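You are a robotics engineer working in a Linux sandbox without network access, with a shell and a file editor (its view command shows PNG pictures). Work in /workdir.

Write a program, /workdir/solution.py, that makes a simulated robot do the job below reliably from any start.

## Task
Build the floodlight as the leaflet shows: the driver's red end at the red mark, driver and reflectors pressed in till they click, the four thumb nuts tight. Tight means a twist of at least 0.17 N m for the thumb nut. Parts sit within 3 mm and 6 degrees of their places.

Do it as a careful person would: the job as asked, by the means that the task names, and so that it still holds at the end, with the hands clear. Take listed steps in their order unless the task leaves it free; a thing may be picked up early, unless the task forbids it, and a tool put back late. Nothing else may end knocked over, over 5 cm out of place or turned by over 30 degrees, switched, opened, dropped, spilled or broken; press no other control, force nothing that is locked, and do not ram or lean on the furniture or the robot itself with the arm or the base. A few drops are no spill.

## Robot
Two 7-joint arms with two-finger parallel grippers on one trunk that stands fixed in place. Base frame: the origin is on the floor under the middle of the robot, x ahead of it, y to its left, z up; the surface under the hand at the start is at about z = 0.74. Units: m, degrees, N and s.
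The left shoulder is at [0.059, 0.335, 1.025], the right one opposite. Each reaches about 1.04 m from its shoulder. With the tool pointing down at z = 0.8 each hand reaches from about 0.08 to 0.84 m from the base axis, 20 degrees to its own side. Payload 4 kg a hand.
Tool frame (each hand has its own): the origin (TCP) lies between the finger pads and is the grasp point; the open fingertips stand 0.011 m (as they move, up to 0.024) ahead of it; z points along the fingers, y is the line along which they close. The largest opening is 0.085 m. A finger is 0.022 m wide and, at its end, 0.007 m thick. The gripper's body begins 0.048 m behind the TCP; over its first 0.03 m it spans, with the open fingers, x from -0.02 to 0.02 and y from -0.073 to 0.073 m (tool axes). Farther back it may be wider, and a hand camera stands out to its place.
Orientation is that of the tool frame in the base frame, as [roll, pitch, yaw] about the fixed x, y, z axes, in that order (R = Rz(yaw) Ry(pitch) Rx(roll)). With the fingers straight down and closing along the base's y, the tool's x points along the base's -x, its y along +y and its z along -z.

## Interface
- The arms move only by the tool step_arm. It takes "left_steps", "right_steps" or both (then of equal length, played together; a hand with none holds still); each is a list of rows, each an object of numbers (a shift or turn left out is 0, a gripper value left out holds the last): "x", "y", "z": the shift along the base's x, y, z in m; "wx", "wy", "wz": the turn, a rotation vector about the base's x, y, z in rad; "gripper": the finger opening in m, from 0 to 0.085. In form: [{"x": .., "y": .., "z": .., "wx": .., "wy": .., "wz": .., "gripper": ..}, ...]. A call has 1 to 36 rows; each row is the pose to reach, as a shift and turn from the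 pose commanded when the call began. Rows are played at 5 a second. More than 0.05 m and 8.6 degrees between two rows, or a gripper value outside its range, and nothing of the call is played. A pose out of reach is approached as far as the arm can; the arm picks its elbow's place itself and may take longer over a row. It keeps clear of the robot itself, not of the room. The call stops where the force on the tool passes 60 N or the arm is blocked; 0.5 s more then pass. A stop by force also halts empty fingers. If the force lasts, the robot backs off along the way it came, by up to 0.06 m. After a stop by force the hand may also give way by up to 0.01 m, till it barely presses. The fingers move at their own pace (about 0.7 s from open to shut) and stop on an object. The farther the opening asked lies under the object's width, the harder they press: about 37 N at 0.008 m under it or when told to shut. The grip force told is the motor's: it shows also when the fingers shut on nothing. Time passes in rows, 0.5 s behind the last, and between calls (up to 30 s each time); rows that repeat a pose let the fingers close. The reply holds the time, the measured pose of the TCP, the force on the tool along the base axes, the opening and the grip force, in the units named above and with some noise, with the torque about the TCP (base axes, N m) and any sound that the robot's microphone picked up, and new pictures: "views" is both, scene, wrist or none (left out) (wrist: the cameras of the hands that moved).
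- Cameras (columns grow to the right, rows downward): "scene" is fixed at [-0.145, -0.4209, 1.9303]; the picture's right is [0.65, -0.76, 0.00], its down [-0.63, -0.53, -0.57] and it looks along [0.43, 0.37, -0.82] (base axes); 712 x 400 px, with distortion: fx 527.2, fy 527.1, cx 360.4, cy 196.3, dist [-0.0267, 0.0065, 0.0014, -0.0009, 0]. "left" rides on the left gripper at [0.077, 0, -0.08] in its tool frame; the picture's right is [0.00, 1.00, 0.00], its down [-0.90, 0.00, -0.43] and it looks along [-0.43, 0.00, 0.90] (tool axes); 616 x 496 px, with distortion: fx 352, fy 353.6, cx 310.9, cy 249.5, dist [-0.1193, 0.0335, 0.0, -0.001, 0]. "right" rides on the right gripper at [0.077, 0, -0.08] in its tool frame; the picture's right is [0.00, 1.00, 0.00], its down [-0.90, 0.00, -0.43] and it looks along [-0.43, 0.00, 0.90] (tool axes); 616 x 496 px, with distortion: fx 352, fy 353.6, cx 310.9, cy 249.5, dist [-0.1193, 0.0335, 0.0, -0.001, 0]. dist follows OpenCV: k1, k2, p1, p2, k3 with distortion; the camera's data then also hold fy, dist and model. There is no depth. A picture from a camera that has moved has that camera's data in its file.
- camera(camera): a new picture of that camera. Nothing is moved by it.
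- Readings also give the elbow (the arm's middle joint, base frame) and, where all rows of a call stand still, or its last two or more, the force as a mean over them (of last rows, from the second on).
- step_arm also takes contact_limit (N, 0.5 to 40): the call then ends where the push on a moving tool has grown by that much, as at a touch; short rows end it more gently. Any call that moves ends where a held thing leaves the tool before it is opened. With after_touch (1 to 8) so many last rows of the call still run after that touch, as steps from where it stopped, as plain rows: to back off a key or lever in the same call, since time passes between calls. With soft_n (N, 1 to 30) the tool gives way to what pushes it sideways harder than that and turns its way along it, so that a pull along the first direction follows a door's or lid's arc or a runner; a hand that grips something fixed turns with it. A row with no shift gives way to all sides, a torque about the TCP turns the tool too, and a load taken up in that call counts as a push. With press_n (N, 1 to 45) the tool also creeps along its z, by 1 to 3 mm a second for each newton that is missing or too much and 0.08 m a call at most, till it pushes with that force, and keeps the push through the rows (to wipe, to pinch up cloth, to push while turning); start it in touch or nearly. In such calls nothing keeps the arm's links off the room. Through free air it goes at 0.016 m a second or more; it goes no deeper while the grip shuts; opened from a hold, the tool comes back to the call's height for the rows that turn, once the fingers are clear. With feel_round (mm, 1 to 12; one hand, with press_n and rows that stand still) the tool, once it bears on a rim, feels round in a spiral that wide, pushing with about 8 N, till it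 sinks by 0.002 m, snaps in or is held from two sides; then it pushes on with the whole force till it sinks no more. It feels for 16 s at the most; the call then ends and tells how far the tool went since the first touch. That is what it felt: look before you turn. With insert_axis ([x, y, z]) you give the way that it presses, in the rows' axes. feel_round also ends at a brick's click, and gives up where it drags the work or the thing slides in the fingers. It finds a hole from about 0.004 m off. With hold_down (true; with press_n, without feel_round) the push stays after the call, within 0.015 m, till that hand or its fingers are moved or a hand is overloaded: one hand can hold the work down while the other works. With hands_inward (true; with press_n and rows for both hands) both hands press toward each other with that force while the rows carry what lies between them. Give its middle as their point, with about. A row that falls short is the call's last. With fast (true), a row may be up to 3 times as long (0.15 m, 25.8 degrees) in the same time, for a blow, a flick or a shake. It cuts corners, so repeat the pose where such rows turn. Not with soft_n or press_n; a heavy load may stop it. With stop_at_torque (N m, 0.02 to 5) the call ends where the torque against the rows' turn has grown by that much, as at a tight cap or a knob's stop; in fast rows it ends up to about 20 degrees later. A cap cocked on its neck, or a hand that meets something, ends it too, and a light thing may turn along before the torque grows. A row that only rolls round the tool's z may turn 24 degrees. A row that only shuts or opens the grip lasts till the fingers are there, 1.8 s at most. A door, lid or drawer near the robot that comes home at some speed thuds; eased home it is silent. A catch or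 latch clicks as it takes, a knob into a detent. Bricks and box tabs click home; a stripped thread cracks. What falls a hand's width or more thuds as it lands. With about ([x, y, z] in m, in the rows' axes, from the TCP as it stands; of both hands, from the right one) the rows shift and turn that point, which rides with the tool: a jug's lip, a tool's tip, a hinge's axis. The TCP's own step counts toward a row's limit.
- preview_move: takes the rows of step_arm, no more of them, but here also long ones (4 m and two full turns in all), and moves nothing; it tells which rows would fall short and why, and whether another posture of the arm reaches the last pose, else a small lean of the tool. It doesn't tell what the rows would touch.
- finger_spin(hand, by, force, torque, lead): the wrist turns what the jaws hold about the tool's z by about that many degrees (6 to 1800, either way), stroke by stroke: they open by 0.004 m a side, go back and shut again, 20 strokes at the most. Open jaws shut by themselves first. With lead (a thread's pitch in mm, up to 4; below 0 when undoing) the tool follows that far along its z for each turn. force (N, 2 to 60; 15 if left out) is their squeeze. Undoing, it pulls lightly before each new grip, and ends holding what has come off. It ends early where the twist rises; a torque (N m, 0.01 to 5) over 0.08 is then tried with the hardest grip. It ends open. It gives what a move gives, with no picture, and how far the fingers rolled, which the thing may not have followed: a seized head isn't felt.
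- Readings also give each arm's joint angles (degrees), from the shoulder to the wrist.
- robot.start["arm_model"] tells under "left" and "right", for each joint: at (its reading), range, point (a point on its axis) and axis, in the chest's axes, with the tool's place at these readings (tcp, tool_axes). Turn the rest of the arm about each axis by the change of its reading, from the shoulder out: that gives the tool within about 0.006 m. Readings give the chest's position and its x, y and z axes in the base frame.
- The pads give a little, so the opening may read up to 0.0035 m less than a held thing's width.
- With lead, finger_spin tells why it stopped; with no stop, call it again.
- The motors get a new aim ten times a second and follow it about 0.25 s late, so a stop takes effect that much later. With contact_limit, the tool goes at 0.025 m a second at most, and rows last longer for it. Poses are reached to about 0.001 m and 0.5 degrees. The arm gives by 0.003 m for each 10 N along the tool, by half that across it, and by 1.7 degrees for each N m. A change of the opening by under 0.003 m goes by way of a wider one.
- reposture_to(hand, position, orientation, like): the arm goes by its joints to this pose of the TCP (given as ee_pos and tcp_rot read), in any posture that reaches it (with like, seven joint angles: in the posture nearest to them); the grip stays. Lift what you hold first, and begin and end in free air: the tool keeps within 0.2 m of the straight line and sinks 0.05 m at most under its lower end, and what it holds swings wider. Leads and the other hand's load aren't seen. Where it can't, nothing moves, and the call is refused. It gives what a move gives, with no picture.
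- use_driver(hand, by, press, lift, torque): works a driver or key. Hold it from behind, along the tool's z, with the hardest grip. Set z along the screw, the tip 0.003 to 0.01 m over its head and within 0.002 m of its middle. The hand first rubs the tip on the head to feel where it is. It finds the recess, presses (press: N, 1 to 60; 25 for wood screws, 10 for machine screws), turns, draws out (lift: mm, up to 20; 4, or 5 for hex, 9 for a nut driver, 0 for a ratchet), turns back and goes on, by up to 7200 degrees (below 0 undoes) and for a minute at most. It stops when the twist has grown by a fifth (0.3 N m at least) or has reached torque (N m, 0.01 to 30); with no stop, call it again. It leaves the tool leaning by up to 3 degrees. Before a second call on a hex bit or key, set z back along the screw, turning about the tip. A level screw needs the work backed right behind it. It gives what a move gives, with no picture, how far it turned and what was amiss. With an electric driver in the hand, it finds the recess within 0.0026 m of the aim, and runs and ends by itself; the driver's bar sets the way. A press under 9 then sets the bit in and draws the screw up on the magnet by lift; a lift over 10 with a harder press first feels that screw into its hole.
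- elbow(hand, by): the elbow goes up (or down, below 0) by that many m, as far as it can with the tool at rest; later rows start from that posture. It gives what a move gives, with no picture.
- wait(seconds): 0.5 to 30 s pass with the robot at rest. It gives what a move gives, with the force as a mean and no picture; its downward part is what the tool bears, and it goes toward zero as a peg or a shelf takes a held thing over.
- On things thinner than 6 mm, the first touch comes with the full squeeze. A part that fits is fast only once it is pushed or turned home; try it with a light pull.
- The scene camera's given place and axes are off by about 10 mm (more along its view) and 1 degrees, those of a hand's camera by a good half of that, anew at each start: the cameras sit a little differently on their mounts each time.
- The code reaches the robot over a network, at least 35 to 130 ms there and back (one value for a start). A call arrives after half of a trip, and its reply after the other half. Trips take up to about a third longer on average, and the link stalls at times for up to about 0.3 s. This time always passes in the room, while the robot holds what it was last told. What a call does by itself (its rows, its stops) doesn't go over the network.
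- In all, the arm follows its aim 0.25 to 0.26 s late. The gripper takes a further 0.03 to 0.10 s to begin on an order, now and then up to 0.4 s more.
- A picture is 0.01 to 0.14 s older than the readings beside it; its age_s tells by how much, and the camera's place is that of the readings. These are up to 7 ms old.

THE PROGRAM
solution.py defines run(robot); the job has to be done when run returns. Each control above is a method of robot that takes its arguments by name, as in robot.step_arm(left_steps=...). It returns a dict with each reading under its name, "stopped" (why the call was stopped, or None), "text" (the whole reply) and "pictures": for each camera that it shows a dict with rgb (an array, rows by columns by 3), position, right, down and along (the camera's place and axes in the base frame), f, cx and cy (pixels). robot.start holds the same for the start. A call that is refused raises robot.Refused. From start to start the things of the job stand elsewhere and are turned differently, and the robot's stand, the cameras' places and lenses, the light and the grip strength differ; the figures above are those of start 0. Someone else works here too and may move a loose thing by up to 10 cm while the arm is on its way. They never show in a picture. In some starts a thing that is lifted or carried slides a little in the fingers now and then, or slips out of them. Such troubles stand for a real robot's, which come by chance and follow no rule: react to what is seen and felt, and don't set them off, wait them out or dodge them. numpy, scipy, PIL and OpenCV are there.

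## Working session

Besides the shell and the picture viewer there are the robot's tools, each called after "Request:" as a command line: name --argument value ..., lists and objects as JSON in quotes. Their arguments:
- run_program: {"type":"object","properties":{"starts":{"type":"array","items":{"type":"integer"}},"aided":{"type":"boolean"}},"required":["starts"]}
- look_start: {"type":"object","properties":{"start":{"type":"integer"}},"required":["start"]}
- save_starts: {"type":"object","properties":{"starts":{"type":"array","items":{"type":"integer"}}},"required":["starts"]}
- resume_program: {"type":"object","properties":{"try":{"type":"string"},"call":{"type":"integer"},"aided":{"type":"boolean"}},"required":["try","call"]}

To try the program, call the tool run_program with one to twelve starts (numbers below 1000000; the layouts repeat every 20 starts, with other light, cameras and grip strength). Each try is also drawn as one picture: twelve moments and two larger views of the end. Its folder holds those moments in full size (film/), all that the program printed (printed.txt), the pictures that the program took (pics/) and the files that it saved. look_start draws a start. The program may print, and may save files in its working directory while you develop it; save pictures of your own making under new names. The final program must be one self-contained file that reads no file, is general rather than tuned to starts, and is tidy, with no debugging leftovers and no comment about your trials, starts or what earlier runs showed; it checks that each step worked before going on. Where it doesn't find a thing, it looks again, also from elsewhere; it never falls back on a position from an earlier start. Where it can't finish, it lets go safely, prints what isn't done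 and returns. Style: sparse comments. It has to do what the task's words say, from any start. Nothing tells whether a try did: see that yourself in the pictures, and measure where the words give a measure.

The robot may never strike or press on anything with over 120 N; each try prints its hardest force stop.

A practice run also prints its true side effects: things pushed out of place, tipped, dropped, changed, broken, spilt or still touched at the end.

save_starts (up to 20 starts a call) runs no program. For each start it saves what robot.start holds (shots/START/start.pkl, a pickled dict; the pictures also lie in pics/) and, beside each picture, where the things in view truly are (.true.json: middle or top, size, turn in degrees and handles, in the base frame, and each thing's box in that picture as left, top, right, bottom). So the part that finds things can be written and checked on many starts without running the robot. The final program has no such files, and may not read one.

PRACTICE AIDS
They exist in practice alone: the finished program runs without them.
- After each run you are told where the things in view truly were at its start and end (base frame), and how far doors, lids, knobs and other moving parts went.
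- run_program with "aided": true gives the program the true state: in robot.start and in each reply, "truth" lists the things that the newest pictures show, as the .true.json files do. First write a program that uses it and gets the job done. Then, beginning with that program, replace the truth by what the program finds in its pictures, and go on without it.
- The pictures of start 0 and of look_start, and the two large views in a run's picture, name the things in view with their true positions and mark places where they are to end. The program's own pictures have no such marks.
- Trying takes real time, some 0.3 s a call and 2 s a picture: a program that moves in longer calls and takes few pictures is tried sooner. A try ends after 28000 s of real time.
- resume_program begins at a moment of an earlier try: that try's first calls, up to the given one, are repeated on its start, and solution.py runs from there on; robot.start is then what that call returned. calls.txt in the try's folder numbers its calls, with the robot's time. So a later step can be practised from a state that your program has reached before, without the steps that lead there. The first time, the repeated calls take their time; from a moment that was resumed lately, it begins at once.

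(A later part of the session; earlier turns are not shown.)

View /workdir/tmp/a.png

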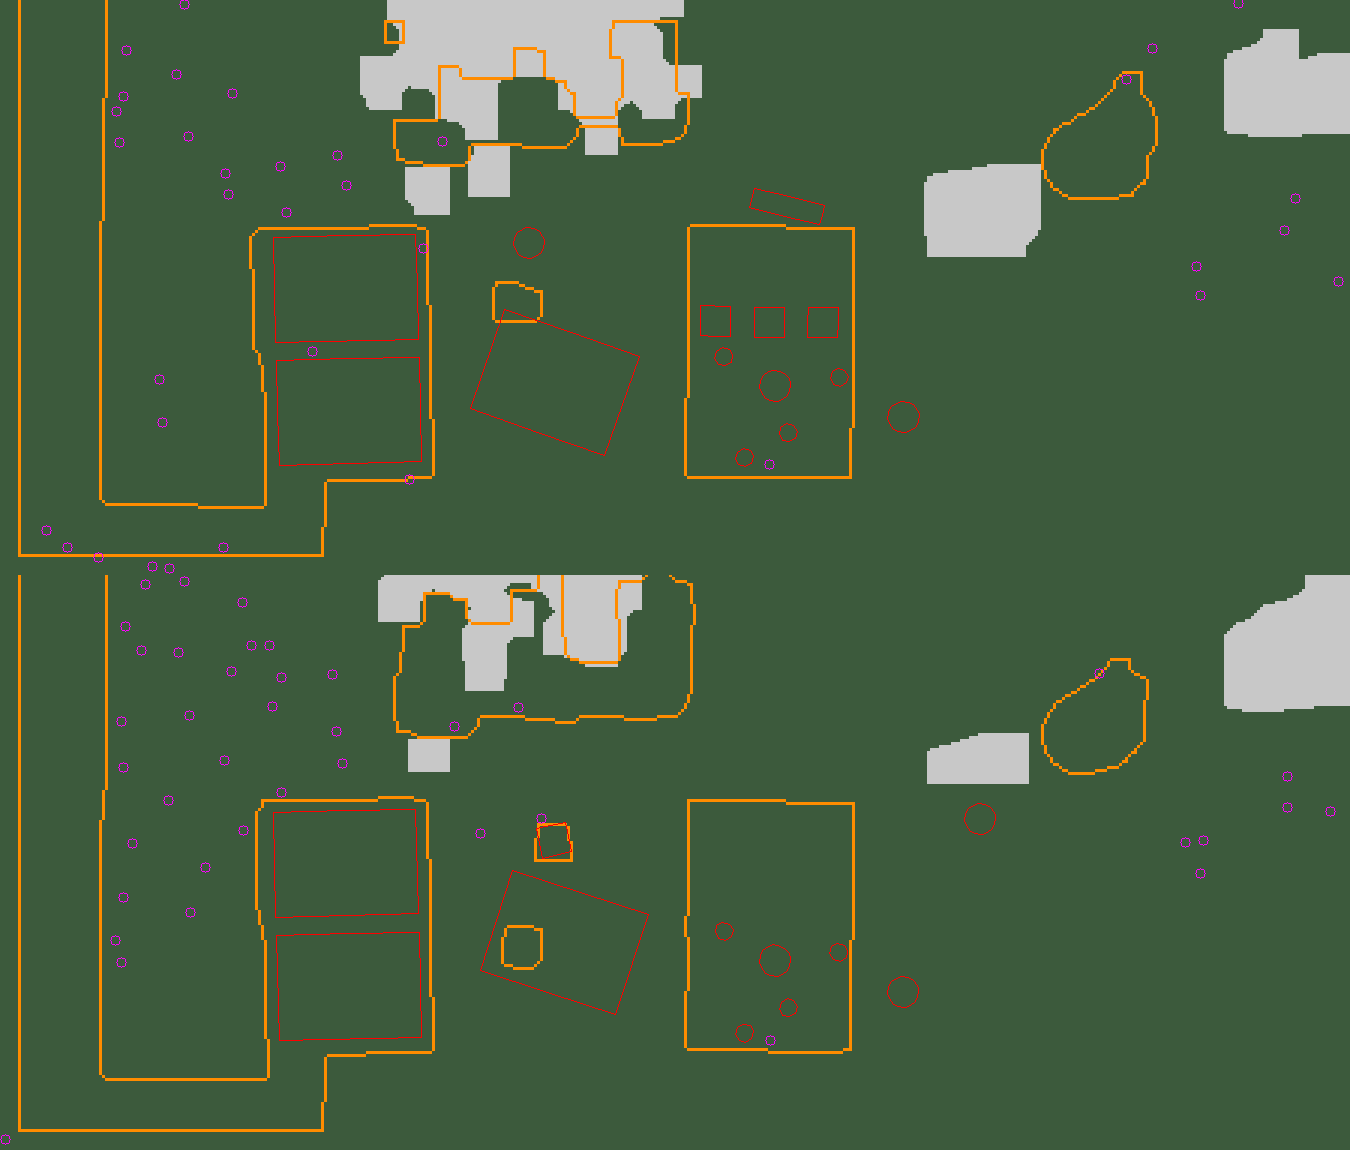

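```bash
cd /workdir && wc -l src/*.py && cat build.sh && cat src/a_geometry.py src/b_shapes.py
```

```text
   80 src/a_geometry.py
  178 src/b_shapes.py
  211 src/c_vision.py
  222 src/d_search.py
  183 src/e_arm.py
   87 src/f_bench.py
  598 src/g_job.py
   68 src/z_log.py
 1627 total
#!/bin/bash
# build.sh [statefile [extra.py]]: dev build with logging; "final": clean build
cd /workdir
if [ "$1" = final ]; then cat src/[a-y]_*.py | grep -v -E '^\s*LOG\(' > solution.py
else cat src/[a-z]_*.py > solution.py
  if [ -n "$1" ]; then echo "_STATE = '$(cat $1)'" >> solution.py; echo "_BASE = $(basename $1 | tr -dc 0-9)" >> solution.py; fi
  if [ -n "$2" ]; then cat $2 >> solution.py; fi
fi
python3 -m py_compile solution.py
"""Builds the floodlight: driver, LED modules, reflectors, seal, cover, thumb nuts.

Things are located by fitting their edges to the hand cameras' pictures.
Poses are 4x4 matrices; lengths are in m, except in the shape drawings (mm).
"""
import copy
import itertools
import re

import cv2
import numpy as np
from scipy import fft, ndimage, optimize
from scipy.spatial.transform import Rotation

MM = 1e-3
TABLE = 0.74
OPEN = 0.085
DOWN = np.diag([-1.0, 1.0, -1.0, 1.0])
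inv, norm = np.linalg.inv, np.linalg.norm


# ---------------------------------------------------------------- geometry

def pose(xyz=(0, 0, 0), rotvec=(0, 0, 0)):
    T = np.eye(4)
    T[:3, :3] = Rotation.from_rotvec(rotvec).as_matrix()
    T[:3, 3] = xyz
    return T


def at(x=0.0, y=0.0, z=0.0, yaw=0.0):
    return pose((x, y, z), (0, 0, np.radians(yaw)))


def apply(T, points):
    return np.asarray(points) @ T[:3, :3].T + T[:3, 3]


def rotvec(T):
    return Rotation.from_matrix(T[:3, :3]).as_rotvec()


def twist(T):
    return np.r_[T[:3, 3], rotvec(T)]


def yaw_of(T):
    return np.degrees(np.arctan2(-T[0, 1], T[1, 1]))


def tilt_of(T):
    return np.degrees(np.arccos(np.clip(T[2, 2], -1, 1)))


def level(T):
    return at(*T[:3, 3], yaw_of(T))


def wrap(angle, period=360.0):
    return (angle + period / 2) % period - period / 2


def apart(A, B):
    return norm(A[:2, 3] - B[:2, 3])


def unit(v):
    return v / np.maximum(norm(v, axis=-1, keepdims=True), 1e-12)


def blocked(eye, points, boxes, slack=1.5 * MM):
    """Tells for each point whether one of the boxes lies between it and the eye."""
    if not len(boxes):
        return np.zeros(len(points), bool)
    way = unit(eye - points)[:, None] + 1e-9
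    a, b = (boxes[:, 0] - points[:, None]) / way, (boxes[:, 1] - points[:, None]) / way
    enter, leave = np.minimum(a, b).max(2), np.maximum(a, b).min(2)
    return ((leave > np.maximum(enter, slack)) & (enter < norm(eye - points, axis=1)[:, None])).any(1)


# ---------------------------------------------------------------- shapes (mm)

# An edge's tone weighs R, G, B so that the sum rises toward the inside of its outline.
ANY, LIGHT, DARK = (0, 0, 0), (0.58, 0.58, 0.58), (-0.58, -0.58, -0.58)
RED, BLUE, YELLOW = (1, -0.6, -0.4), (-1, -0.3, 0.6), (0.6, 0.5, -1)


def edge(points, tangents, tone, bulge=0.0, ridge=False):
    rest = np.tile([*tone, bulge * MM, ridge, 0], (len(points), 1))
    return np.c_[points * MM, np.broadcast_to(tangents, points.shape), rest]


def line(a, b, tone=ANY, step=3.0, bulge=0.0):
    a, b = np.array(a, float), np.array(b, float)
    length = norm(b - a)
    s = np.linspace(1.5, length - 1.5, max(2, round(length / step)))
    return edge(a + np.outer(s, unit(b - a)), unit(b - a), tone, bulge)


def outline(corners, z, tone=ANY, step=3.0):
    return np.vstack([line((*a, z), (*b, z), tone, step) for a, b in zip(corners, corners[1:] + corners[:1])])


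def rect(x, y, z, w, h, tone=ANY, step=3.0):
    return outline([(x + i * w / 2, y + j * h / 2) for i, j in ((-1, -1), (1, -1), (1, 1), (-1, 1))], z, tone, step)


def ring(x, y, z, r, tone=ANY, count=24, ridge=False, arc=(0, 360)):
    a = np.radians(np.interp(np.arange(count) + 0.5, (0, count), arc))
    c, s = np.cos(a), np.sin(a)
    return edge(np.c_[x + r * c, y + r * s, z + 0 * a], np.c_[-s, c, 0 * a], tone, ridge=ridge)


def rod(a, b, r, tone=ANY, step=1.5):
    return np.vstack([line(a, b, tone, step, r), line(b, a, tone, step, r)])


def cage(w, d, h):
    posts = [line((i * w / 2, j * d / 2, 0), (i * w / 2, j * d / 2, h)) for i, j in CORNERS]
    return np.vstack([rect(0, 0, 0, w, d), rect(0, 0, h, w, d), *posts])


def slab(edges, thickness):
    """Marks a top outline as a plate's: where its side shows, the lower edge counts instead."""
    edges[:, 11] = thickness * MM
    return edges


def flipped(edges):
    edges[:, 3:6] *= -1
    return edges


def box(x, y, w, h, z0, z1):
    return [(x - w / 2, y - h / 2, z0), (x + w / 2, y + h / 2, z1)]


class Shape:
    """Edges, sight-blocking boxes and colours of a part; the origin is the middle of its underside.

    turns: how many ways round it fits (0 if round). lies: its usual height over the table.
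    bulk: further boxes that the hand has to keep off.
    """

    def __init__(self, name, size, edges, boxes=(), paint=(), turns=0, lies=0, bulk=()):
        self.name, self.size, self.turns, self.lies = name, np.array(size) * MM, turns, lies * MM
        self.paint = [(colour, rows[:, :3]) for colour, rows in paint]
        self.edges = np.vstack(edges)
        self.boxes, self.bulk = (np.array(b, float).reshape(-1, 2, 3) * MM for b in (boxes, bulk))
        self.radius = norm(self.size[:2]) / 2 if turns else self.size[0] / 2
        self.large, self.fallen, self.rests = self.radius > 0.06, self, []

    def may_lie(self, tilts, ways=(0,), **looks):
        """Adds the poses that it may take after a fall, and how it looks when overturned."""
        if looks:
            self.fallen = Shape(self.name, self.size / MM, **looks)
        for tilt, way in itertools.product(tilts, ways):
            T = pose(rotvec=(0, np.radians(tilt), 0)) @ at(z=-self.size[2] / 2, yaw=way)
            self.rests.append(at(z=-apply(T, self.fallen.edges[:, :3])[:, 2].min()) @ T)


def hull_points(shape):
    if not shape.turns:
        return shape.fallen.edges[shape.fallen.edges[:, 9] == 0, :3][::3]
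    return np.array(list(itertools.product((-0.5, 0, 0.5), (-0.5, 0, 0.5), (0, 1)))) * shape.size


CORNERS = ((1, 1), (-1, -1), (-1, 1), (1, -1))
STUDS = [(86 * i, 61 * j) for i, j in CORNERS]
PADS = [(x, -22) for x in (-50, 0, 50)]
FLOOR, RIM, STUD_TOP, CRADLE_Y = 17.5, 45.5, 63.5, 36.0


def frame_boxes(height):
    return ([box(0, 61 * s, 190, 18, 0, height) for s in (-1, 1)]
            + [box(86 * s, 0, 18, 140, 0, height) for s in (-1, 1)])


def round_boxes(d, z0, z1):
    return [box(0, 0, d * a, d * b, z0, z1) for a, b in ((1, 0.4), (0.87, 0.68), (0.68, 0.87), (0.4, 1))]


HOUSING = Shape(
    'housing', (190, 140, RIM),
    [rect(0, 0, RIM, 189.5, 139.5, step=4),
     outline([(91.5, -52.5), (91.5, 52.5), (77.5, 52.5), (77.5, 66.5), (-77.5, 66.5), (-77.5, 52.5), (-91.5, 52.5),
              (-91.5, -52.5), (-77.5, -52.5), (-77.5, -66.5), (77.5, -66.5), (77.5, -52.5)], RIM, DARK, 4),
     rect(62.5, CRADLE_Y, FLOOR + 0.6, 15.2, 28.2, RED, 2),
     *[rect(x, y, FLOOR + 0.3, 38, 38, LIGHT) for x, y in PADS],
     *[rect(x, CRADLE_Y, FLOOR + 0.3, 8, 12) for x in (-30, -15, 15, 30)],
     *[rod((x, y, RIM + 4), (x, y, STUD_TOP), 2.9) for x, y in STUDS]],
    [*[box(0, 68.25 * s, 190, 3.5, 0, RIM) for s in (-1, 1)],
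     *[box(93.25 * s, 0, 3.5, 140, 0, RIM) for s in (-1, 1)],
     *[box(86.25 * i, 61.25 * j, 17.5, 17.5, 0, RIM) for i, j in CORNERS],
     *[box(50 * s, CRADLE_Y, 4, 32, FLOOR, FLOOR + 10) for s in (-1, 1)]],
    [('red', rect(63.5, CRADLE_Y, FLOOR, 7, 20)), ('grey', rect(0, 0, RIM, 180, 130, step=10))], 1, 0,
    [box(0, 0, 190, 140, 0, FLOOR), box(0, 84, 206, 28, 0, 40), *[box(99 * s, 28, 8, 84, 0, 40) for s in (-1, 1)],
     *[box(x, y, 6, 6, 0, STUD_TOP) for x, y in STUDS]])
DRIVER = Shape(
    'driver', (96, 26, 24),
    [rect(-9, 0, 24, 66, 19.8, BLUE), rect(40, 0, 23.4, 16, 26, RED, 2), rect(-8, 0, 23.4, 80, 25.8)],
    [box(0, 0, 96, 26, 0, 24)], [('blue', rect(-9, 0, 24, 61, 16)), ('red', rect(40, 0, 24, 8, 16))], 1, 4)
MODULE = Shape(
    'LED module', (40, 40, 8),
    [slab(rect(0, 0, 8, 40, 40), 8), ring(0, 0, 11, 8.25, YELLOW, 32),
     *[ring(14.5 * s, 14.5 * s, 7.9, 2.7, DARK, 14) for s in (-1, 1)]],
    [box(0, 0, 40, 40, 0, 8)], [('yellow', ring(0, 0, 11, 5)), ('warm', ring(0, 0, 8, 15))], 2, 14)
CUP = Shape(
    'reflector', (42, 42, 19),
    [ring(0, 0, 19, 20.4, LIGHT, 72, ridge=True), ring(0, 0, 3, 10.8, count=16)],
    round_boxes(38, 14, 18), [('grey', ring(0, 0, 17, 17))], 0, 3)
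HELD_CUP = Shape(  # what the hand's own camera shows of it
    'reflector', (42, 42, 19),
    [ring(0, 0, z, r, count=count, arc=arc) for z, r, count, arc in (
        (19, 19, 22, (135, 225)), (19, 20.55, 22, (-60, 60)), (0, 13.05, 12, (145, 215)),
        (1.5, 10.85, 28, (-110, 110)), (15, 21, 8, (110, 145)), (15, 21, 8, (215, 250)))])
NUT = Shape(
    'thumb nut', (25, 25, 16),
    [ring(0, 0, 16, 5, YELLOW), ring(0, 0, 15.8, 3.4, DARK, 16), ring(0, 0, 15, 12.15, count=36)],
    round_boxes(23, 4, 14), [('brass', ring(0, 0, 16, 4.2)), ('dark', ring(0, 0, 16, 9.5))], 0, 3)
SEAL = Shape(
    'seal frame', (190, 140, 5),
    [slab(rect(0, 0, 5, 190, 140, step=4), 5), slab(flipped(rect(0, 0, 5, 154, 104, step=4)), 5),
     *[ring(x, y, 5, 3.75, count=14) for x, y in STUDS]],
    frame_boxes(5), [('dark', rect(0, 0, 5, 172, 122, step=8)), ('ground', rect(0, 0, 5, 130, 80, step=8))], 2, 18)
COVER = Shape(
    'cover', (190, 140, 6),
    [slab(rect(0, 0, 6, 189.6, 139.6, step=4), 6), flipped(rect(0, 0, 5.8, 154, 104, YELLOW, 4)),
     *[ring(x, y, 6, 3.7, DARK, 14) for x, y in STUDS], slab(rect(0, 0, 40, 46, 14), 9)],
    frame_boxes(6), [('yellow', rect(0, 0, 6, 172, 122, step=8))], 2, 16,
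    [box(0, 0, 180, 10, 0, 32), box(0, 0, 90, 130, 0, 28), box(0, 0, 46, 14, 0, 41)])

DRIVER.may_lie(
    (90, 180, 270), (90,), boxes=[box(0, 0, 96, 26, 0, 23.4)],
    edges=[cage(96, 26, 23.4), rect(-9, 0, 24, 66, 19.8, BLUE),
           *[line((32, 13 * i, 11.7 + 11.7 * j), (32, 13 * j, 11.7 - 11.7 * i)) for i, j in CORNERS]],
    paint=[(colour, np.vstack([line((a, y, z), (b, y, z)) for y, z in ((13, 12), (-13, 12), (5, 0), (-5, 0))]))
           for colour, a, b in (('red', 33, 47), ('grey', -45, 29))])
DRIVER.may_lie((20, 160), (0, 90, 180, 270))
MODULE.may_lie(
    (22, 162), (0, 45, 90, 135), boxes=[box(0, 0, 40, 40, 0, 8)],
    edges=[cage(40, 40, 8), ring(0, 0, 11, 8.25, YELLOW),
           *[ring(14.5 * s, 14.5 * s, z, 2.7, count=12) for s in (-1, 1) for z in (0, 8)]],
    paint=[('tawny', np.vstack([ring(0, 0, 0, 5), rect(0, 0, 4, 40, 40, step=8)])),
           ('tawny', np.vstack([ring(0, 0, 0, 9.5), ring(0, 0, 8, 15)]))])
MODULE.may_lie((90, 180), (0, 90))
CUP.may_lie(
    (25, 62, 100, 155, 180), boxes=round_boxes(24, 0.3, 7) + round_boxes(31, 7, 13) + round_boxes(38, 13, 18.7),
    edges=[ring(0, 0, 19, 20.5, count=48), ring(0, 0, 15, 21), ring(0, 0, 0, 13.3, count=32), ring(0, 0, 0.3, 10.7)],
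    paint=[('grey', np.vstack([ring(0, 0, 19, 16), ring(0, 0, 8, 17), ring(0, 0, 15, 21)]))])
NUT.may_lie(
    (25, 90, 155, 180), boxes=round_boxes(13.5, 0.2, 4.5) + round_boxes(22.5, 4.7, 15.7),
    edges=[ring(0, 0, 15.3, 12), ring(0, 0, 4.5, 12.1), ring(0, 0, 4.4, 7.5), ring(0, 0, 0, 7.5), ring(0, 0, 0, 3.4, count=12),
           ring(0, 0, 16, 5, count=12), rod((0, 0, 4.5), (0, 0, 15), 12.3, step=1), rod((0, 0, 0), (0, 0, 4.5), 7.5)],
    paint=[('tawny', np.vstack([ring(0, 0, 0, 5.5), ring(0, 0, 2.2, 7.5)])),
           ('dark', np.vstack([ring(0, 0, z, r) for z, r in ((4.6, 10), (8, 12), (12, 12), (16, 9))]))])
```

```bash
cd /workdir && cat src/c_vision.py
```

```text
# ---------------------------------------------------------------- pictures

def finger_boxes(gap):
    g = gap / MM / 2
    tip = fingertip(gap) / MM
    parts = ((g - 0.5, g + 9, 12.5, tip - 40, tip + 0.5), (g, g + 15, 12, tip - 40, tip - 14),
             (g, g + 22, 16, tip - 60, tip - 34), (max(0.72 * g, g - 8), 72, 21, -70, tip - 50))
    return np.array([[(-x, min(s * a, s * b), z0), (x, max(s * a, s * b), z1)]
                     for a, b, x, z0, z1 in parts for s in (-1, 1)]) * MM


def fingertip(gap):
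    """How far the fingertips stand ahead of the TCP at this opening."""
    return np.interp(gap, (0, 0.025, 0.04, 0.06, 0.085), (0.024, 0.0237, 0.0225, 0.019, 0.011))


def sample(image, uv):
    uv = np.asarray(uv, np.float32)
    out = cv2.remap(image, uv.reshape(len(uv), -1, 2), None, cv2.INTER_LINEAR, borderMode=cv2.BORDER_REPLICATE)
    return out.reshape(uv.shape[:-1] + image.shape[2:])


class Shot:
    """A hand camera's picture; its pose follows the camera's current mount estimate."""

    def __init__(self, picture, arm):
        self.arm, self.gap = arm, arm.gap
        self.rgb = cv2.GaussianBlur(np.asarray(picture['rgb'], np.float32), (0, 0), 0.6)
        self.focal = np.array([picture['f'], picture.get('fy', picture['f'])])
        self.centre = np.array([picture['cx'], picture['cy']])
        self.dist = np.array(picture.get('dist', np.zeros(5)), float)
        self.given = camera_pose(picture)
        self.tool = self.given @ inv(arm.mount)

    @property
    def pose(self):
        return self.given @ self.arm.mount_error

    def pixels(self, local):
        depth = np.maximum(local[..., 2], 1e-3)
        a, b = np.clip(local[..., 0] / depth, -2, 2), np.clip(local[..., 1] / depth, -2, 2)
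        k1, k2, p1, p2, k3 = self.dist
        r = a * a + b * b
        s = 1 + r * (k1 + r * (k2 + r * k3))
        return np.stack([a * s + 2 * p1 * a * b + p2 * (r + 2 * a * a),
                         b * s + p1 * (r + 2 * b * b) + 2 * p2 * a * b], -1) * self.focal + self.centre

    def project(self, points):
        return self.pixels(apply(inv(self.pose), points))

    def inside(self, uv, margin=4):
        return ((uv > margin) & (uv < np.array(self.rgb.shape[1::-1]) - 1 - margin)).all(-1)

    def plan(self, corner, cell, size, z):
        """The picture laid onto a level grid at height z (rows along x), and where that is valid."""
        grid = np.array([[0, cell, corner[0]], [cell, 0, corner[1]], [0, 0, z], [0, 0, 1]])
        K = np.array([[self.focal[0], 0, self.centre[0]], [0, self.focal[1], self.centre[1]], [0, 0, 1]])
        maps = cv2.initUndistortRectifyMap(K, self.dist, np.eye(3), inv(inv(self.pose)[:3] @ grid), size[::-1], cv2.CV_32FC1)
        clear = np.ones(self.rgb.shape[:2], np.uint8)
        for corners in finger_boxes(self.gap):
            uv = self.project(apply(self.tool, list(itertools.product(*corners.T))))
            cv2.fillConvexPoly(clear, cv2.convexHull(uv.astype(np.int32)), 0)
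        soft = cv2.GaussianBlur(self.rgb, (0, 0), 0.4 * cell * self.focal[0] / (self.pose[2, 3] - z))
        return cv2.remap(soft, *maps, cv2.INTER_LINEAR), cv2.remap(clear, *maps, cv2.INTER_NEAREST) > 0


def coloured(rgb, colour):
    r, g, b = np.moveaxis(rgb + 3, -1, 0)
    tests = {
        'red': lambda: (np.maximum(g, b) < 0.72 * r) & (abs(g - b) < 0.14 * r),
        'blue': lambda: (r < 0.75 * b) & (g < 0.86 * b),
        'yellow': lambda: (np.minimum(r, g) - b > 0.3 * np.maximum(r, g)) & (g > 0.68 * r),
        'brass': lambda: (b < 0.9 * g) & (r > 0.95 * g),
        'tawny': lambda: (b < 0.56 * r) & (g > 1.15 * b) | coloured(rgb, 'yellow'),
        'warm': lambda: (r > 1.02 * b) & (r >= 0.98 * g),
        'grey': lambda: (r > 0.86 * g) & (b > 0.87 * r),
        'dark': lambda: (r > 0.86 * g) & (b > 0.87 * r) & (g < 150),
        'green': lambda: (r < 0.86 * g) & (b < 1.25 * g),
        'wood': lambda: (b < 0.85 * r) & (g > 0.62 * r) & (b > 0.52 * g),
        'ground': lambda: coloured(rgb, 'green') | coloured(rgb, 'wood')}
    return tests[colour]()


def camera_pose(picture):
    axes = np.column_stack([picture[k] for k in ('right', 'down', 'along')])
    return pose(picture['position'], Rotation.from_matrix(axes).as_rotvec())


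class Thing:
    def __init__(self, shape, where):
        self.shape, self.pose = shape, where
        self.seat = None  # its pose in the housing, once it is built in

    @property
    def middle(self):
        return apply(self.pose, (0, 0, self.shape.size[2] / 2))

    @property
    def foot(self):
        return apply(self.pose, hull_points(self.shape))[:, 2].min()

    @property
    def overturned(self):
        return tilt_of(self.pose) > 40

    @property
    def looks(self):
        return self.shape.fallen if self.overturned else self.shape


def in_sight(shot, thing, points, others):
    """Indices of those of the thing's points that nothing known hides in the shot."""
    world = apply(thing.pose, points)
    local = apply(inv(shot.pose), world)
    keep = np.flatnonzero(shot.inside(shot.pixels(local)) & (local[:, 2] > 0.03))
    covers = [(shot.tool, finger_boxes(shot.gap)), (thing.pose, thing.looks.boxes)]
    covers += [(o.pose, o.shape.boxes) for o in others
               if o is not thing and apart(o.pose, thing.pose) < o.shape.radius + thing.shape.radius + 0.05]
    for where, boxes in covers:
        if len(keep):
            T = inv(where)
            keep = keep[~blocked(apply(T, shot.pose[:3, 3]), apply(T, world[keep]), boxes)]
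    return keep


def paint_match(shot, thing, others=()):
    """The share of the thing's worst-matching colour that the shot shows where it should be."""
    shares = []
    for colour, points in thing.looks.paint:
        seen = points[in_sight(shot, thing, points, others)]
        if len(seen) > 3:
            shares.append(coloured(sample(shot.rgb, shot.project(apply(thing.pose, seen))), colour).mean())
    return min(shares, default=0.0)


def visible_edges(shot, thing, others):
    """The thing's edge points that the shot can show: camera coordinates, pixels, normals and rows."""
    edges = thing.looks.edges
    to_camera = inv(shot.pose) @ thing.pose
    eye = inv(to_camera)[:3, 3]
    points, along = edges[:, :3].copy(), edges[:, 3:6]
    points += edges[:, 9:10] * unit(np.cross(along, eye - points))
    side_shows = np.sum(np.cross(along, (0, 0, 1)) * (eye - points), 1) > 0
    points[:, 2] -= edges[:, 11] * side_shows
    local = apply(to_camera, points)
    uv = shot.pixels(local)
    keep = in_sight(shot, thing, points, others)
    step = unit(shot.pixels(local[keep] + 1e-4 * along[keep] @ to_camera[:3, :3].T) - uv[keep])
    return local[keep], uv[keep], np.c_[step[:, 1], -step[:, 0]], edges[keep]


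def find_edges(shot, uv, normal, edges, reach):
    """Searches along each normal; gives the offset of the best edge (px) and its strength."""
    offsets = np.arange(-np.ceil(reach) - 2.5, np.ceil(reach) + 2.6, 0.5)
    line_uv = uv[:, None] + offsets[:, None] * normal[:, None]
    aside = np.c_[-normal[:, 1], normal[:, 0]][:, None]
    profile = sum(sample(shot.rgb, line_uv + k * aside) for k in (-1.2, 0, 1.2)) / 3
    slope = (profile[:, 6:-2] - profile[:, 2:-6]) / 2
    crest = (2 * profile[:, 4:-4] - profile[:, 8:] - profile[:, :-8]) / 4
    tone = edges[:, None, 6:9]
    signed = np.sum(np.where(edges[:, None, 10:11] > 0, crest, slope) * tone, 2)
    response = np.where(tone.any(2), signed, norm(slope, axis=2))
    before, here, after = response[:, :-2], response[:, 1:-1], response[:, 2:]
    offsets = offsets[5:-5]
    merit = np.sqrt(np.maximum(here, 0)) * ((here >= before) & (here > after)) * np.exp(-(offsets / reach) ** 2)
    pick = np.arange(len(uv)), merit.argmax(1)
    a, b, c = before[pick], here[pick], after[pick]
    shift = np.clip(0.25 * (c - a) / np.maximum(2 * b - a - c, 1e-6), -0.25, 0.25)
    return offsets[pick[1]] + shift, np.where(merit[pick] > 0, b, 0)


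def adjust(shots, things, freedom, reaches, others=(), cameras=()):
    """Moves the things (and the mounts of the given cameras) till their edges match the shots.

    freedom: the expected error of each thing along and about its own axes (mm, degrees).
    reaches: how far edges are sought in each round (mm). Gives (share, count) of matching points per thing.
    """
    first = [t.pose.copy() for t in things]
    scale = np.repeat([MM, np.pi / 180], 3)
    stiffness = np.concatenate([np.asarray(freedom) * scale] * len(things)
                               + [np.repeat([6.0, 0.7], 3) * scale] * len(cameras)) ** -2.0
    for reach in reaches:
        H = np.diag(stiffness)
        g = -stiffness * np.concatenate([twist(inv(a) @ t.pose) for a, t in zip(first, things)]
                                        + [twist(c.mount_error) for c in cameras])
        tally = np.zeros((len(things), 2))
        for (i, thing), shot in itertools.product(enumerate(things), shots):
            local, uv, normal, edges = visible_edges(shot, thing, others)
            if len(uv) < 8:
                continue
            span = max(2.0, reach * MM * shot.focal[0] / np.median(local[:, 2]))
            miss, strength = find_edges(shot, uv, normal, edges, span)
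            weight = np.clip((strength - 1.5) / 8, 0, 1) / (1 + (miss / (0.3 * span)) ** 2)
            tally[i] += np.sum((strength > 2.5) & (abs(miss) < 1.0)), len(uv)
            rise = np.column_stack([np.sum((shot.pixels(local + d) - uv) * normal, 1) for d in np.eye(3) * 1e-5]) / 1e-5
            to_thing = inv(thing.pose) @ shot.pose
            turned = rise @ to_thing[:3, :3].T
            J, index = np.c_[turned, np.cross(apply(to_thing, local), turned)], np.arange(6) + 6 * i
            if shot.arm in cameras:
                J = np.c_[J, -rise, -np.cross(local, rise)]
                index = np.r_[index, np.arange(6) + 6 * (len(things) + cameras.index(shot.arm))]
            H[np.ix_(index, index)] += J.T @ (J * weight[:, None])
            g[index] += J.T @ (weight * miss)
        steps = [pose(s[:3], s[3:]) for s in np.linalg.solve(H, g).reshape(-1, 6)]
        for thing, step in zip(things, steps):
            thing.pose = thing.pose @ step
        for camera, step in zip(cameras, steps[len(things):]):
            camera.mount_error = camera.mount_error @ step
    return [(good / max(seen, 1), int(good)) for good, seen in tally]
```

```bash
cd /workdir && cat src/d_search.py
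```

```text
# ---------------------------------------------------------------- finding things

def direction_field(plan, valid):
    """Edge directions as complex numbers of doubled angle and a length of at most 1."""
    slope = (cv2.Sobel(plan, cv2.CV_32F, 0, 1) + 1j * cv2.Sobel(plan, cv2.CV_32F, 1, 0)) / 8
    return (slope ** 2).sum(2) / ((abs(slope) ** 2).sum(2) + 40) * ndimage.binary_erosion(valid, iterations=2)


def scan(shots, shape, near, radius, lift):
    """Slides the shape's outline and colours over each shot; gives the hits as (score, shot, pose)."""
    cell = float(np.clip(shape.radius / 25, 1.4 * MM, 3 * MM))
    half = np.full(2, radius + shape.radius + 0.01) if near is not None else np.array([0.27, 0.35])
    size = tuple(fft.next_fast_len(int(2 * h / cell)) for h in half)
    base = lift + (TABLE + shape.lies if near is None else near[2, 3])
    flat = shape.edges[shape.edges[:, 5] == 0]
    high = flat[:, 2] > flat[:, 2].min() + 0.01
    layers = [(None, rows[:, :3], -(rows[:, 3] + 1j * rows[:, 4]) ** 2 / len(flat))
              for rows in (flat[high], flat[~high]) if len(rows) > len(flat) / 4]
    layers += [(colour, points, np.full(len(points), 0.4 / len(points) / len(shape.paint))) for colour, points in shape.paint]
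    corners, spectra = [], []
    for shot in shots:
        eye, ahead = shot.pose[:3, 3], shot.pose[:3, :3] @ (0, -0.17, 1)
        middle = (eye + ahead * (base - eye[2]) / ahead[2]) if near is None else near[:3, 3]
        corners.append(middle[:2] - np.array(size) * cell / 2)
        plans = [shot.plan(corners[-1], cell, size, base + points[:, 2].mean()) for _, points, _ in layers]
        spectra.append([fft.fft2((coloured(plan, colour) & valid if colour else direction_field(plan, valid)).astype(np.complex64))
                        for (plan, valid), (colour, _, _) in zip(plans, layers)])
    best, best_yaw = np.zeros((2, len(shots), *size), np.float32)
    for yaw in np.arange(0, 360 / shape.turns, np.degrees(2.6 * cell / shape.radius)) if shape.turns else [0]:
        kernels = []
        for colour, points, values in layers:
            kernel = np.zeros(size, np.complex64)
            cells = np.round(apply(at(yaw=yaw), points)[:, :2] / cell).astype(int)
            np.add.at(kernel, tuple(cells.T), values * (1 if colour else np.exp(2j * np.radians(yaw))))
            kernels.append(fft.fft2(kernel).conj())
        for k, spectrum in enumerate(spectra):
            score = fft.ifft2(sum(s * kernel for s, kernel in zip(spectrum, kernels))).real
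            best_yaw[k][score > best[k]] = yaw
            best[k] = np.maximum(best[k], score)
    hits = []
    for shot, corner, score, yaws in zip(shots, corners, best, best_yaw):
        peaks = (score == ndimage.maximum_filter(score, int(shape.radius / cell))) & (score > 0.4)
        for i, j in np.argwhere(peaks):
            where = at(*(corner + cell * np.array([i, j])), base, float(yaws[i, j]))
            if near is None or apart(where, near) < radius:
                hits.append((float(score[i, j]), shot, where))
    return hits


def best_fit(shots, thing, guesses, freedom, reaches, others=()):
    """Fits the thing from each guess and keeps the pose that matches most edge points."""
    results = []
    for guess in guesses:
        thing.pose = guess
        results.append((*adjust(shots, [thing], freedom, reaches, others)[0], thing.pose))
    share, points, thing.pose = max(results, key=lambda r: r[0] * r[1])
    return share, points


def leanings(where, degrees, count=6):
    return [where] + [where @ pose(rotvec=np.radians(degrees) * np.array([np.cos(a), np.sin(a), 0]))
                      for a in np.arange(count) * 2 * np.pi / count]


def polish(shots, thing, others):
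    """Shakes a fit loose from neighbouring edges and shadows till it gains no more."""
    nudges = [at(*shift) for shift in np.vstack([np.zeros(3), np.eye(3), -np.eye(3)]) * 3 * MM]
    for side, rise in itertools.product(np.vstack([np.eye(3)[:2], -np.eye(3)[:2]]), (-6 * MM, 6 * MM)):
        hinge = at(*side * thing.shape.size / 2)
        nudges.append(hinge @ pose(rotvec=np.cross(side, (0, 0, rise)) / abs(side @ thing.shape.size)) @ inv(hinge))
    before, share = -1, 0
    while share > before + 0.02:
        before = share
        share, points = best_fit(shots, thing, [thing.pose @ T for T in nudges], (4, 4, 4, 8, 8, 4), (2, 1.5, 1, 1, 0.7), others)
    return share, points


def triangulate(shots, thing, eye, others):
    """Finds how far along its line of sight the thing lies; it may rest on something."""
    first, freedom = thing.pose, (3, 3, 6, 1, 1, 3)
    if best_fit(shots, thing, [first], freedom, (2, 2, 1), others)[0] < 0.55 and len(shots) > 1:
        ray = eye - first[:3, 3]
        heights = np.arange(TABLE - 0.008, TABLE + 0.07, 0.005) - first[2, 3]
        best_fit(shots, thing, [first] + [at(*ray * h / ray[2]) @ first for h in heights], freedom, (2, 1), others)


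def find(shots, shape, count, others=(), near=None, radius=0.02):
    """Up to count things of this shape that are not among the others already."""
    found, tried = [], []
    # A large outline matches only at about its true height.
    lifts = np.arange(-16, 41 if near is None and shape.lies else 17, 8) * MM if shape.large else [0]
    hits = [hit for lift in lifts for hit in scan(shots, shape, near, radius, lift)]
    for score, shot, where in sorted(hits, key=lambda hit: -hit[0]):
        taken = found + [o for o in others if o.shape is shape]
        if any(apart(where, t.pose) < 0.7 * shape.size[1] for t in taken) or sum(apart(where, T) < 0.01 for T in tried) > 2:
            continue
        tried.append(where)
        thing = Thing(shape, where)
        share, points = best_fit([shot], thing, [where], (8, 8, 8, 1, 1, 6), (3, 3, 2, 2, 1, 1), others)
        if shape in (COVER, SEAL) and share < 0.8:
            share, points = best_fit([shot], thing, leanings(thing.pose, 8), (8, 8, 8, 4, 4, 6), (4, 3, 3, 2, 2, 1, 1), others)
        painted = paint_match(shot, thing, others) > 0.4 or min(share, score) > 0.78
        if share > 0.5 and points > min(0.25 * len(shape.edges), 150) and painted:
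            triangulate([s for s in shots if s.arm is shot.arm], thing, shot.pose[:3, 3], others)
            found.append(thing)
        LOG('   cand', shape.name, round(score, 2), shot.n, thing.pose[:3, 3] * 1000, round(share, 2), points, round(paint_match(shot, thing, others), 2), thing in found)
        if len(found) == count or len(tried) > 6 * count + 6:
            break
    return found


def scan_fallen(shot, shape, spots):
    """Tries each of the shape's resting poses at some close-set spots; gives the likeliest poses."""
    middle = spots.mean(0)
    slide = np.float32(shot.project(spots) - shot.project(middle))
    soft = cv2.GaussianBlur(shot.rgb, (0, 0), 0.2 / norm(shot.pose[:3, 3] - middle))
    field = direction_field(soft, np.ones(soft.shape[:2]))
    field = np.float32(np.dstack([field.imag, field.real]))
    masks = {colour: np.float32(coloured(soft, colour)) for colour, _ in shape.paint + shape.fallen.paint}
    hits = {}
    for (k, rest), yaw in itertools.product(enumerate(shape.rests), np.arange(0, 360, np.degrees(0.004 / shape.radius))):
        thing = Thing(shape, at(*middle, yaw) @ rest)
        _, uv, normal, _ = visible_edges(shot, thing, ())
        marks = [(colour, shot.project(apply(thing.pose, points[in_sight(shot, thing, points, ())][::2])))
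                 for colour, points in thing.looks.paint]
        if len(uv) > 20 and all(len(points) for _, points in marks):
            doubled = np.float32(np.c_[2 * normal.prod(1), normal[:, 1] ** 2 - normal[:, 0] ** 2])
            score = np.einsum('knc,kc->n', sample(field, np.float32(uv)[:, None] + slide), doubled) / len(uv)
            score += np.min([sample(masks[colour], np.float32(points)[:, None] + slide).mean(0) for colour, points in marks], 0) / 2
            if k not in hits or score.max() > hits[k][0]:
                hits[k] = score.max(), at(*spots[score.argmax()], yaw) @ rest
    return [where for _, where in sorted(hits.values(), key=lambda hit: -hit[0])[:5]]


def best_views(shots, thing, others):
    top = apply(inv(thing.pose), [thing.pose[:3, 3] + (0, 0, 0.045)])
    views = [s for s in shots if len(in_sight(s, thing, top, others)) and s.inside(s.project(thing.pose[:3, 3]))]
    return sorted(views, key=lambda s: norm((s.pose[:3, 3] - thing.pose[:3, 3]) * (2, 2, 1)))[:5]


def likeness(shots, thing, guesses, others):
    """Fits the thing freely and rates how well its edges and colours match; a clear match gives about 1."""
    share, points = best_fit(shots, thing, guesses, (4, 4, 4, 8, 8, 6), (2.5, 2, 1.5, 1, 1, 0.7), others)
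    if thing.foot < TABLE - 0.006 or any(o.shape is thing.shape and norm(o.middle - thing.middle) < 0.015
                                         for o in others if o is not thing):
        return 0
    views = max(len(shots), 2)
    shown = min(1, points / (0.2 * views * len(thing.looks.edges)))
    return share * shown + sum(paint_match(shot, thing, others) for shot in shots) / (3 * views)


def find_fallen(shots, shape, centre, others):
    """The best (likeness, thing) in any resting pose near the centre."""
    steps = np.arange(-0.03, 0.03, 2 * MM)
    spots, results = centre + list(itertools.product(steps, steps, [0])), [(0, None)]
    spots = spots[np.all([distance_to(o, spots + (0, 0, 0.014)) > 0.007 for o in others], 0)]
    views = best_views(shots, Thing(shape, at(*centre)), others) if len(spots) else []
    for shot in views[:2]:
        if coloured(sample(shot.rgb, shot.project(2 * spots - centre)), shape.fallen.paint[0][0]).any():
            for where in scan_fallen(shot, shape, spots):
                thing, ray = Thing(shape, where), shot.pose[:3, 3] - where[:3, 3]
                guesses = [at(*ray * height * MM / ray[2]) @ where for height in (-4, 2, 9, 16)]
                results.append((likeness(views, thing, guesses, others), thing))
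                LOG('   fallen', shape.name, shot.n, len(views), thing.pose[:3, 3] * 1000, round(tilt_of(thing.pose)), round(results[-1][0], 2))
    return max(results, key=lambda result: result[0])


def fit_in_fingers(shot, shape, in_hand):
    """Fits a part at the fingertips, given about where it is in the tool frame; gives (share, pose).

    A larger slip is believed only where it matches clearly better than a smaller one.
    """
    thing, guess = Thing(HELD_CUP if shape is CUP else shape, None), shot.tool @ in_hand
    slips = [shot.tool @ pose((x, 0, z), (0, a, 0)) @ in_hand
             for x in (0, -0.005, 0.005) for z in (0, -0.005, 0.005) for a in (0, -0.2, 0.2)]
    best = -1, guess
    for guesses, freedom, reaches in (
            ([guess], (1, 0.5, 0.5, 0.3, 0.5, 0.5) if shape.turns else (1, 0.5, 0.1, 0.2, 0.2, 0.1), (1, 1, 0.7, 0.5)),
            ([guess], (3, 1, 3, 0.5, 4, 1.5) if shape.turns else (2, 1, 0.1, 0.2, 0.2, 0.1), (2, 1.5, 1, 0.7, 0.5)),
            (slips, (4, 1, 4, 0.5, 8, 2), (3, 2, 1.5, 1, 0.7, 0.5))):
        share, _ = best_fit([shot], thing, guesses, freedom, reaches)
        LOG('     stage', round(share, 2), twist(inv(guess) @ thing.pose) * 1000)
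        if share > best[0] + 0.06:
            best = share, thing.pose
        moved = norm(best[1][:3, 3] - guess[:3, 3])
        if (best[0] > 0.8 and moved < 2 * MM) or (best[0] > 0.6 and moved < 1.2 * MM and not shape.turns):
            break
    return best


def calibrate(arm, shots, anchors):
    """Finds how the hand camera really sits, from shots of the same things from all sides; tells whether it could."""
    sightings = []
    for k, anchor in enumerate(anchors):
        marks = anchor.shape.edges[::len(anchor.shape.edges) // 6, :3]
        near = at(*anchor.pose[:2, 3], TABLE + anchor.shape.lies)
        for shot in shots:
            for seen in find([shot], anchor.shape, 1, near=near, radius=0.035):
                turn = yaw_of(anchor.pose) - yaw_of(seen.pose)
                same_way = at(yaw=turn - wrap(turn, 360 / anchor.shape.turns))
                sightings.append((k, marks, shot, shot.project(apply(seen.pose @ same_way, marks))))
    if len({id(s[2]) for s in sightings}) < 4:
        return False
    scale = np.tile(np.repeat([6 * MM, 0.012], 3), len(anchors) + 1)

    def corrections(x):
        return [pose(s[:3], s[3:]) for s in (x * scale).reshape(-1, 6)]

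    def misses(x):
        *shifts, error = corrections(x)
        return np.concatenate([x] + [(s.pixels(apply(inv(s.given @ error) @ anchors[k].pose @ shifts[k], marks)) - uv).ravel()
                                     for k, marks, s, uv in sightings])

    *shifts, arm.mount_error = corrections(optimize.least_squares(misses, 0 * scale, loss='soft_l1').x)
    for anchor, shift in zip(anchors, shifts):
        anchor.pose = anchor.pose @ shift
    LOG('init', arm.side, len(sightings), twist(arm.mount_error) * 1000)
    matches = adjust(shots, anchors, (5, 5, 5, 0.3, 0.3, 3), (2, 1, 1), anchors, [arm])
    LOG('fine', arm.side, len(sightings), twist(arm.mount_error) * 1000, [round(m[0], 2) for m in matches])
    return max(matches)[0] > 0.65
```

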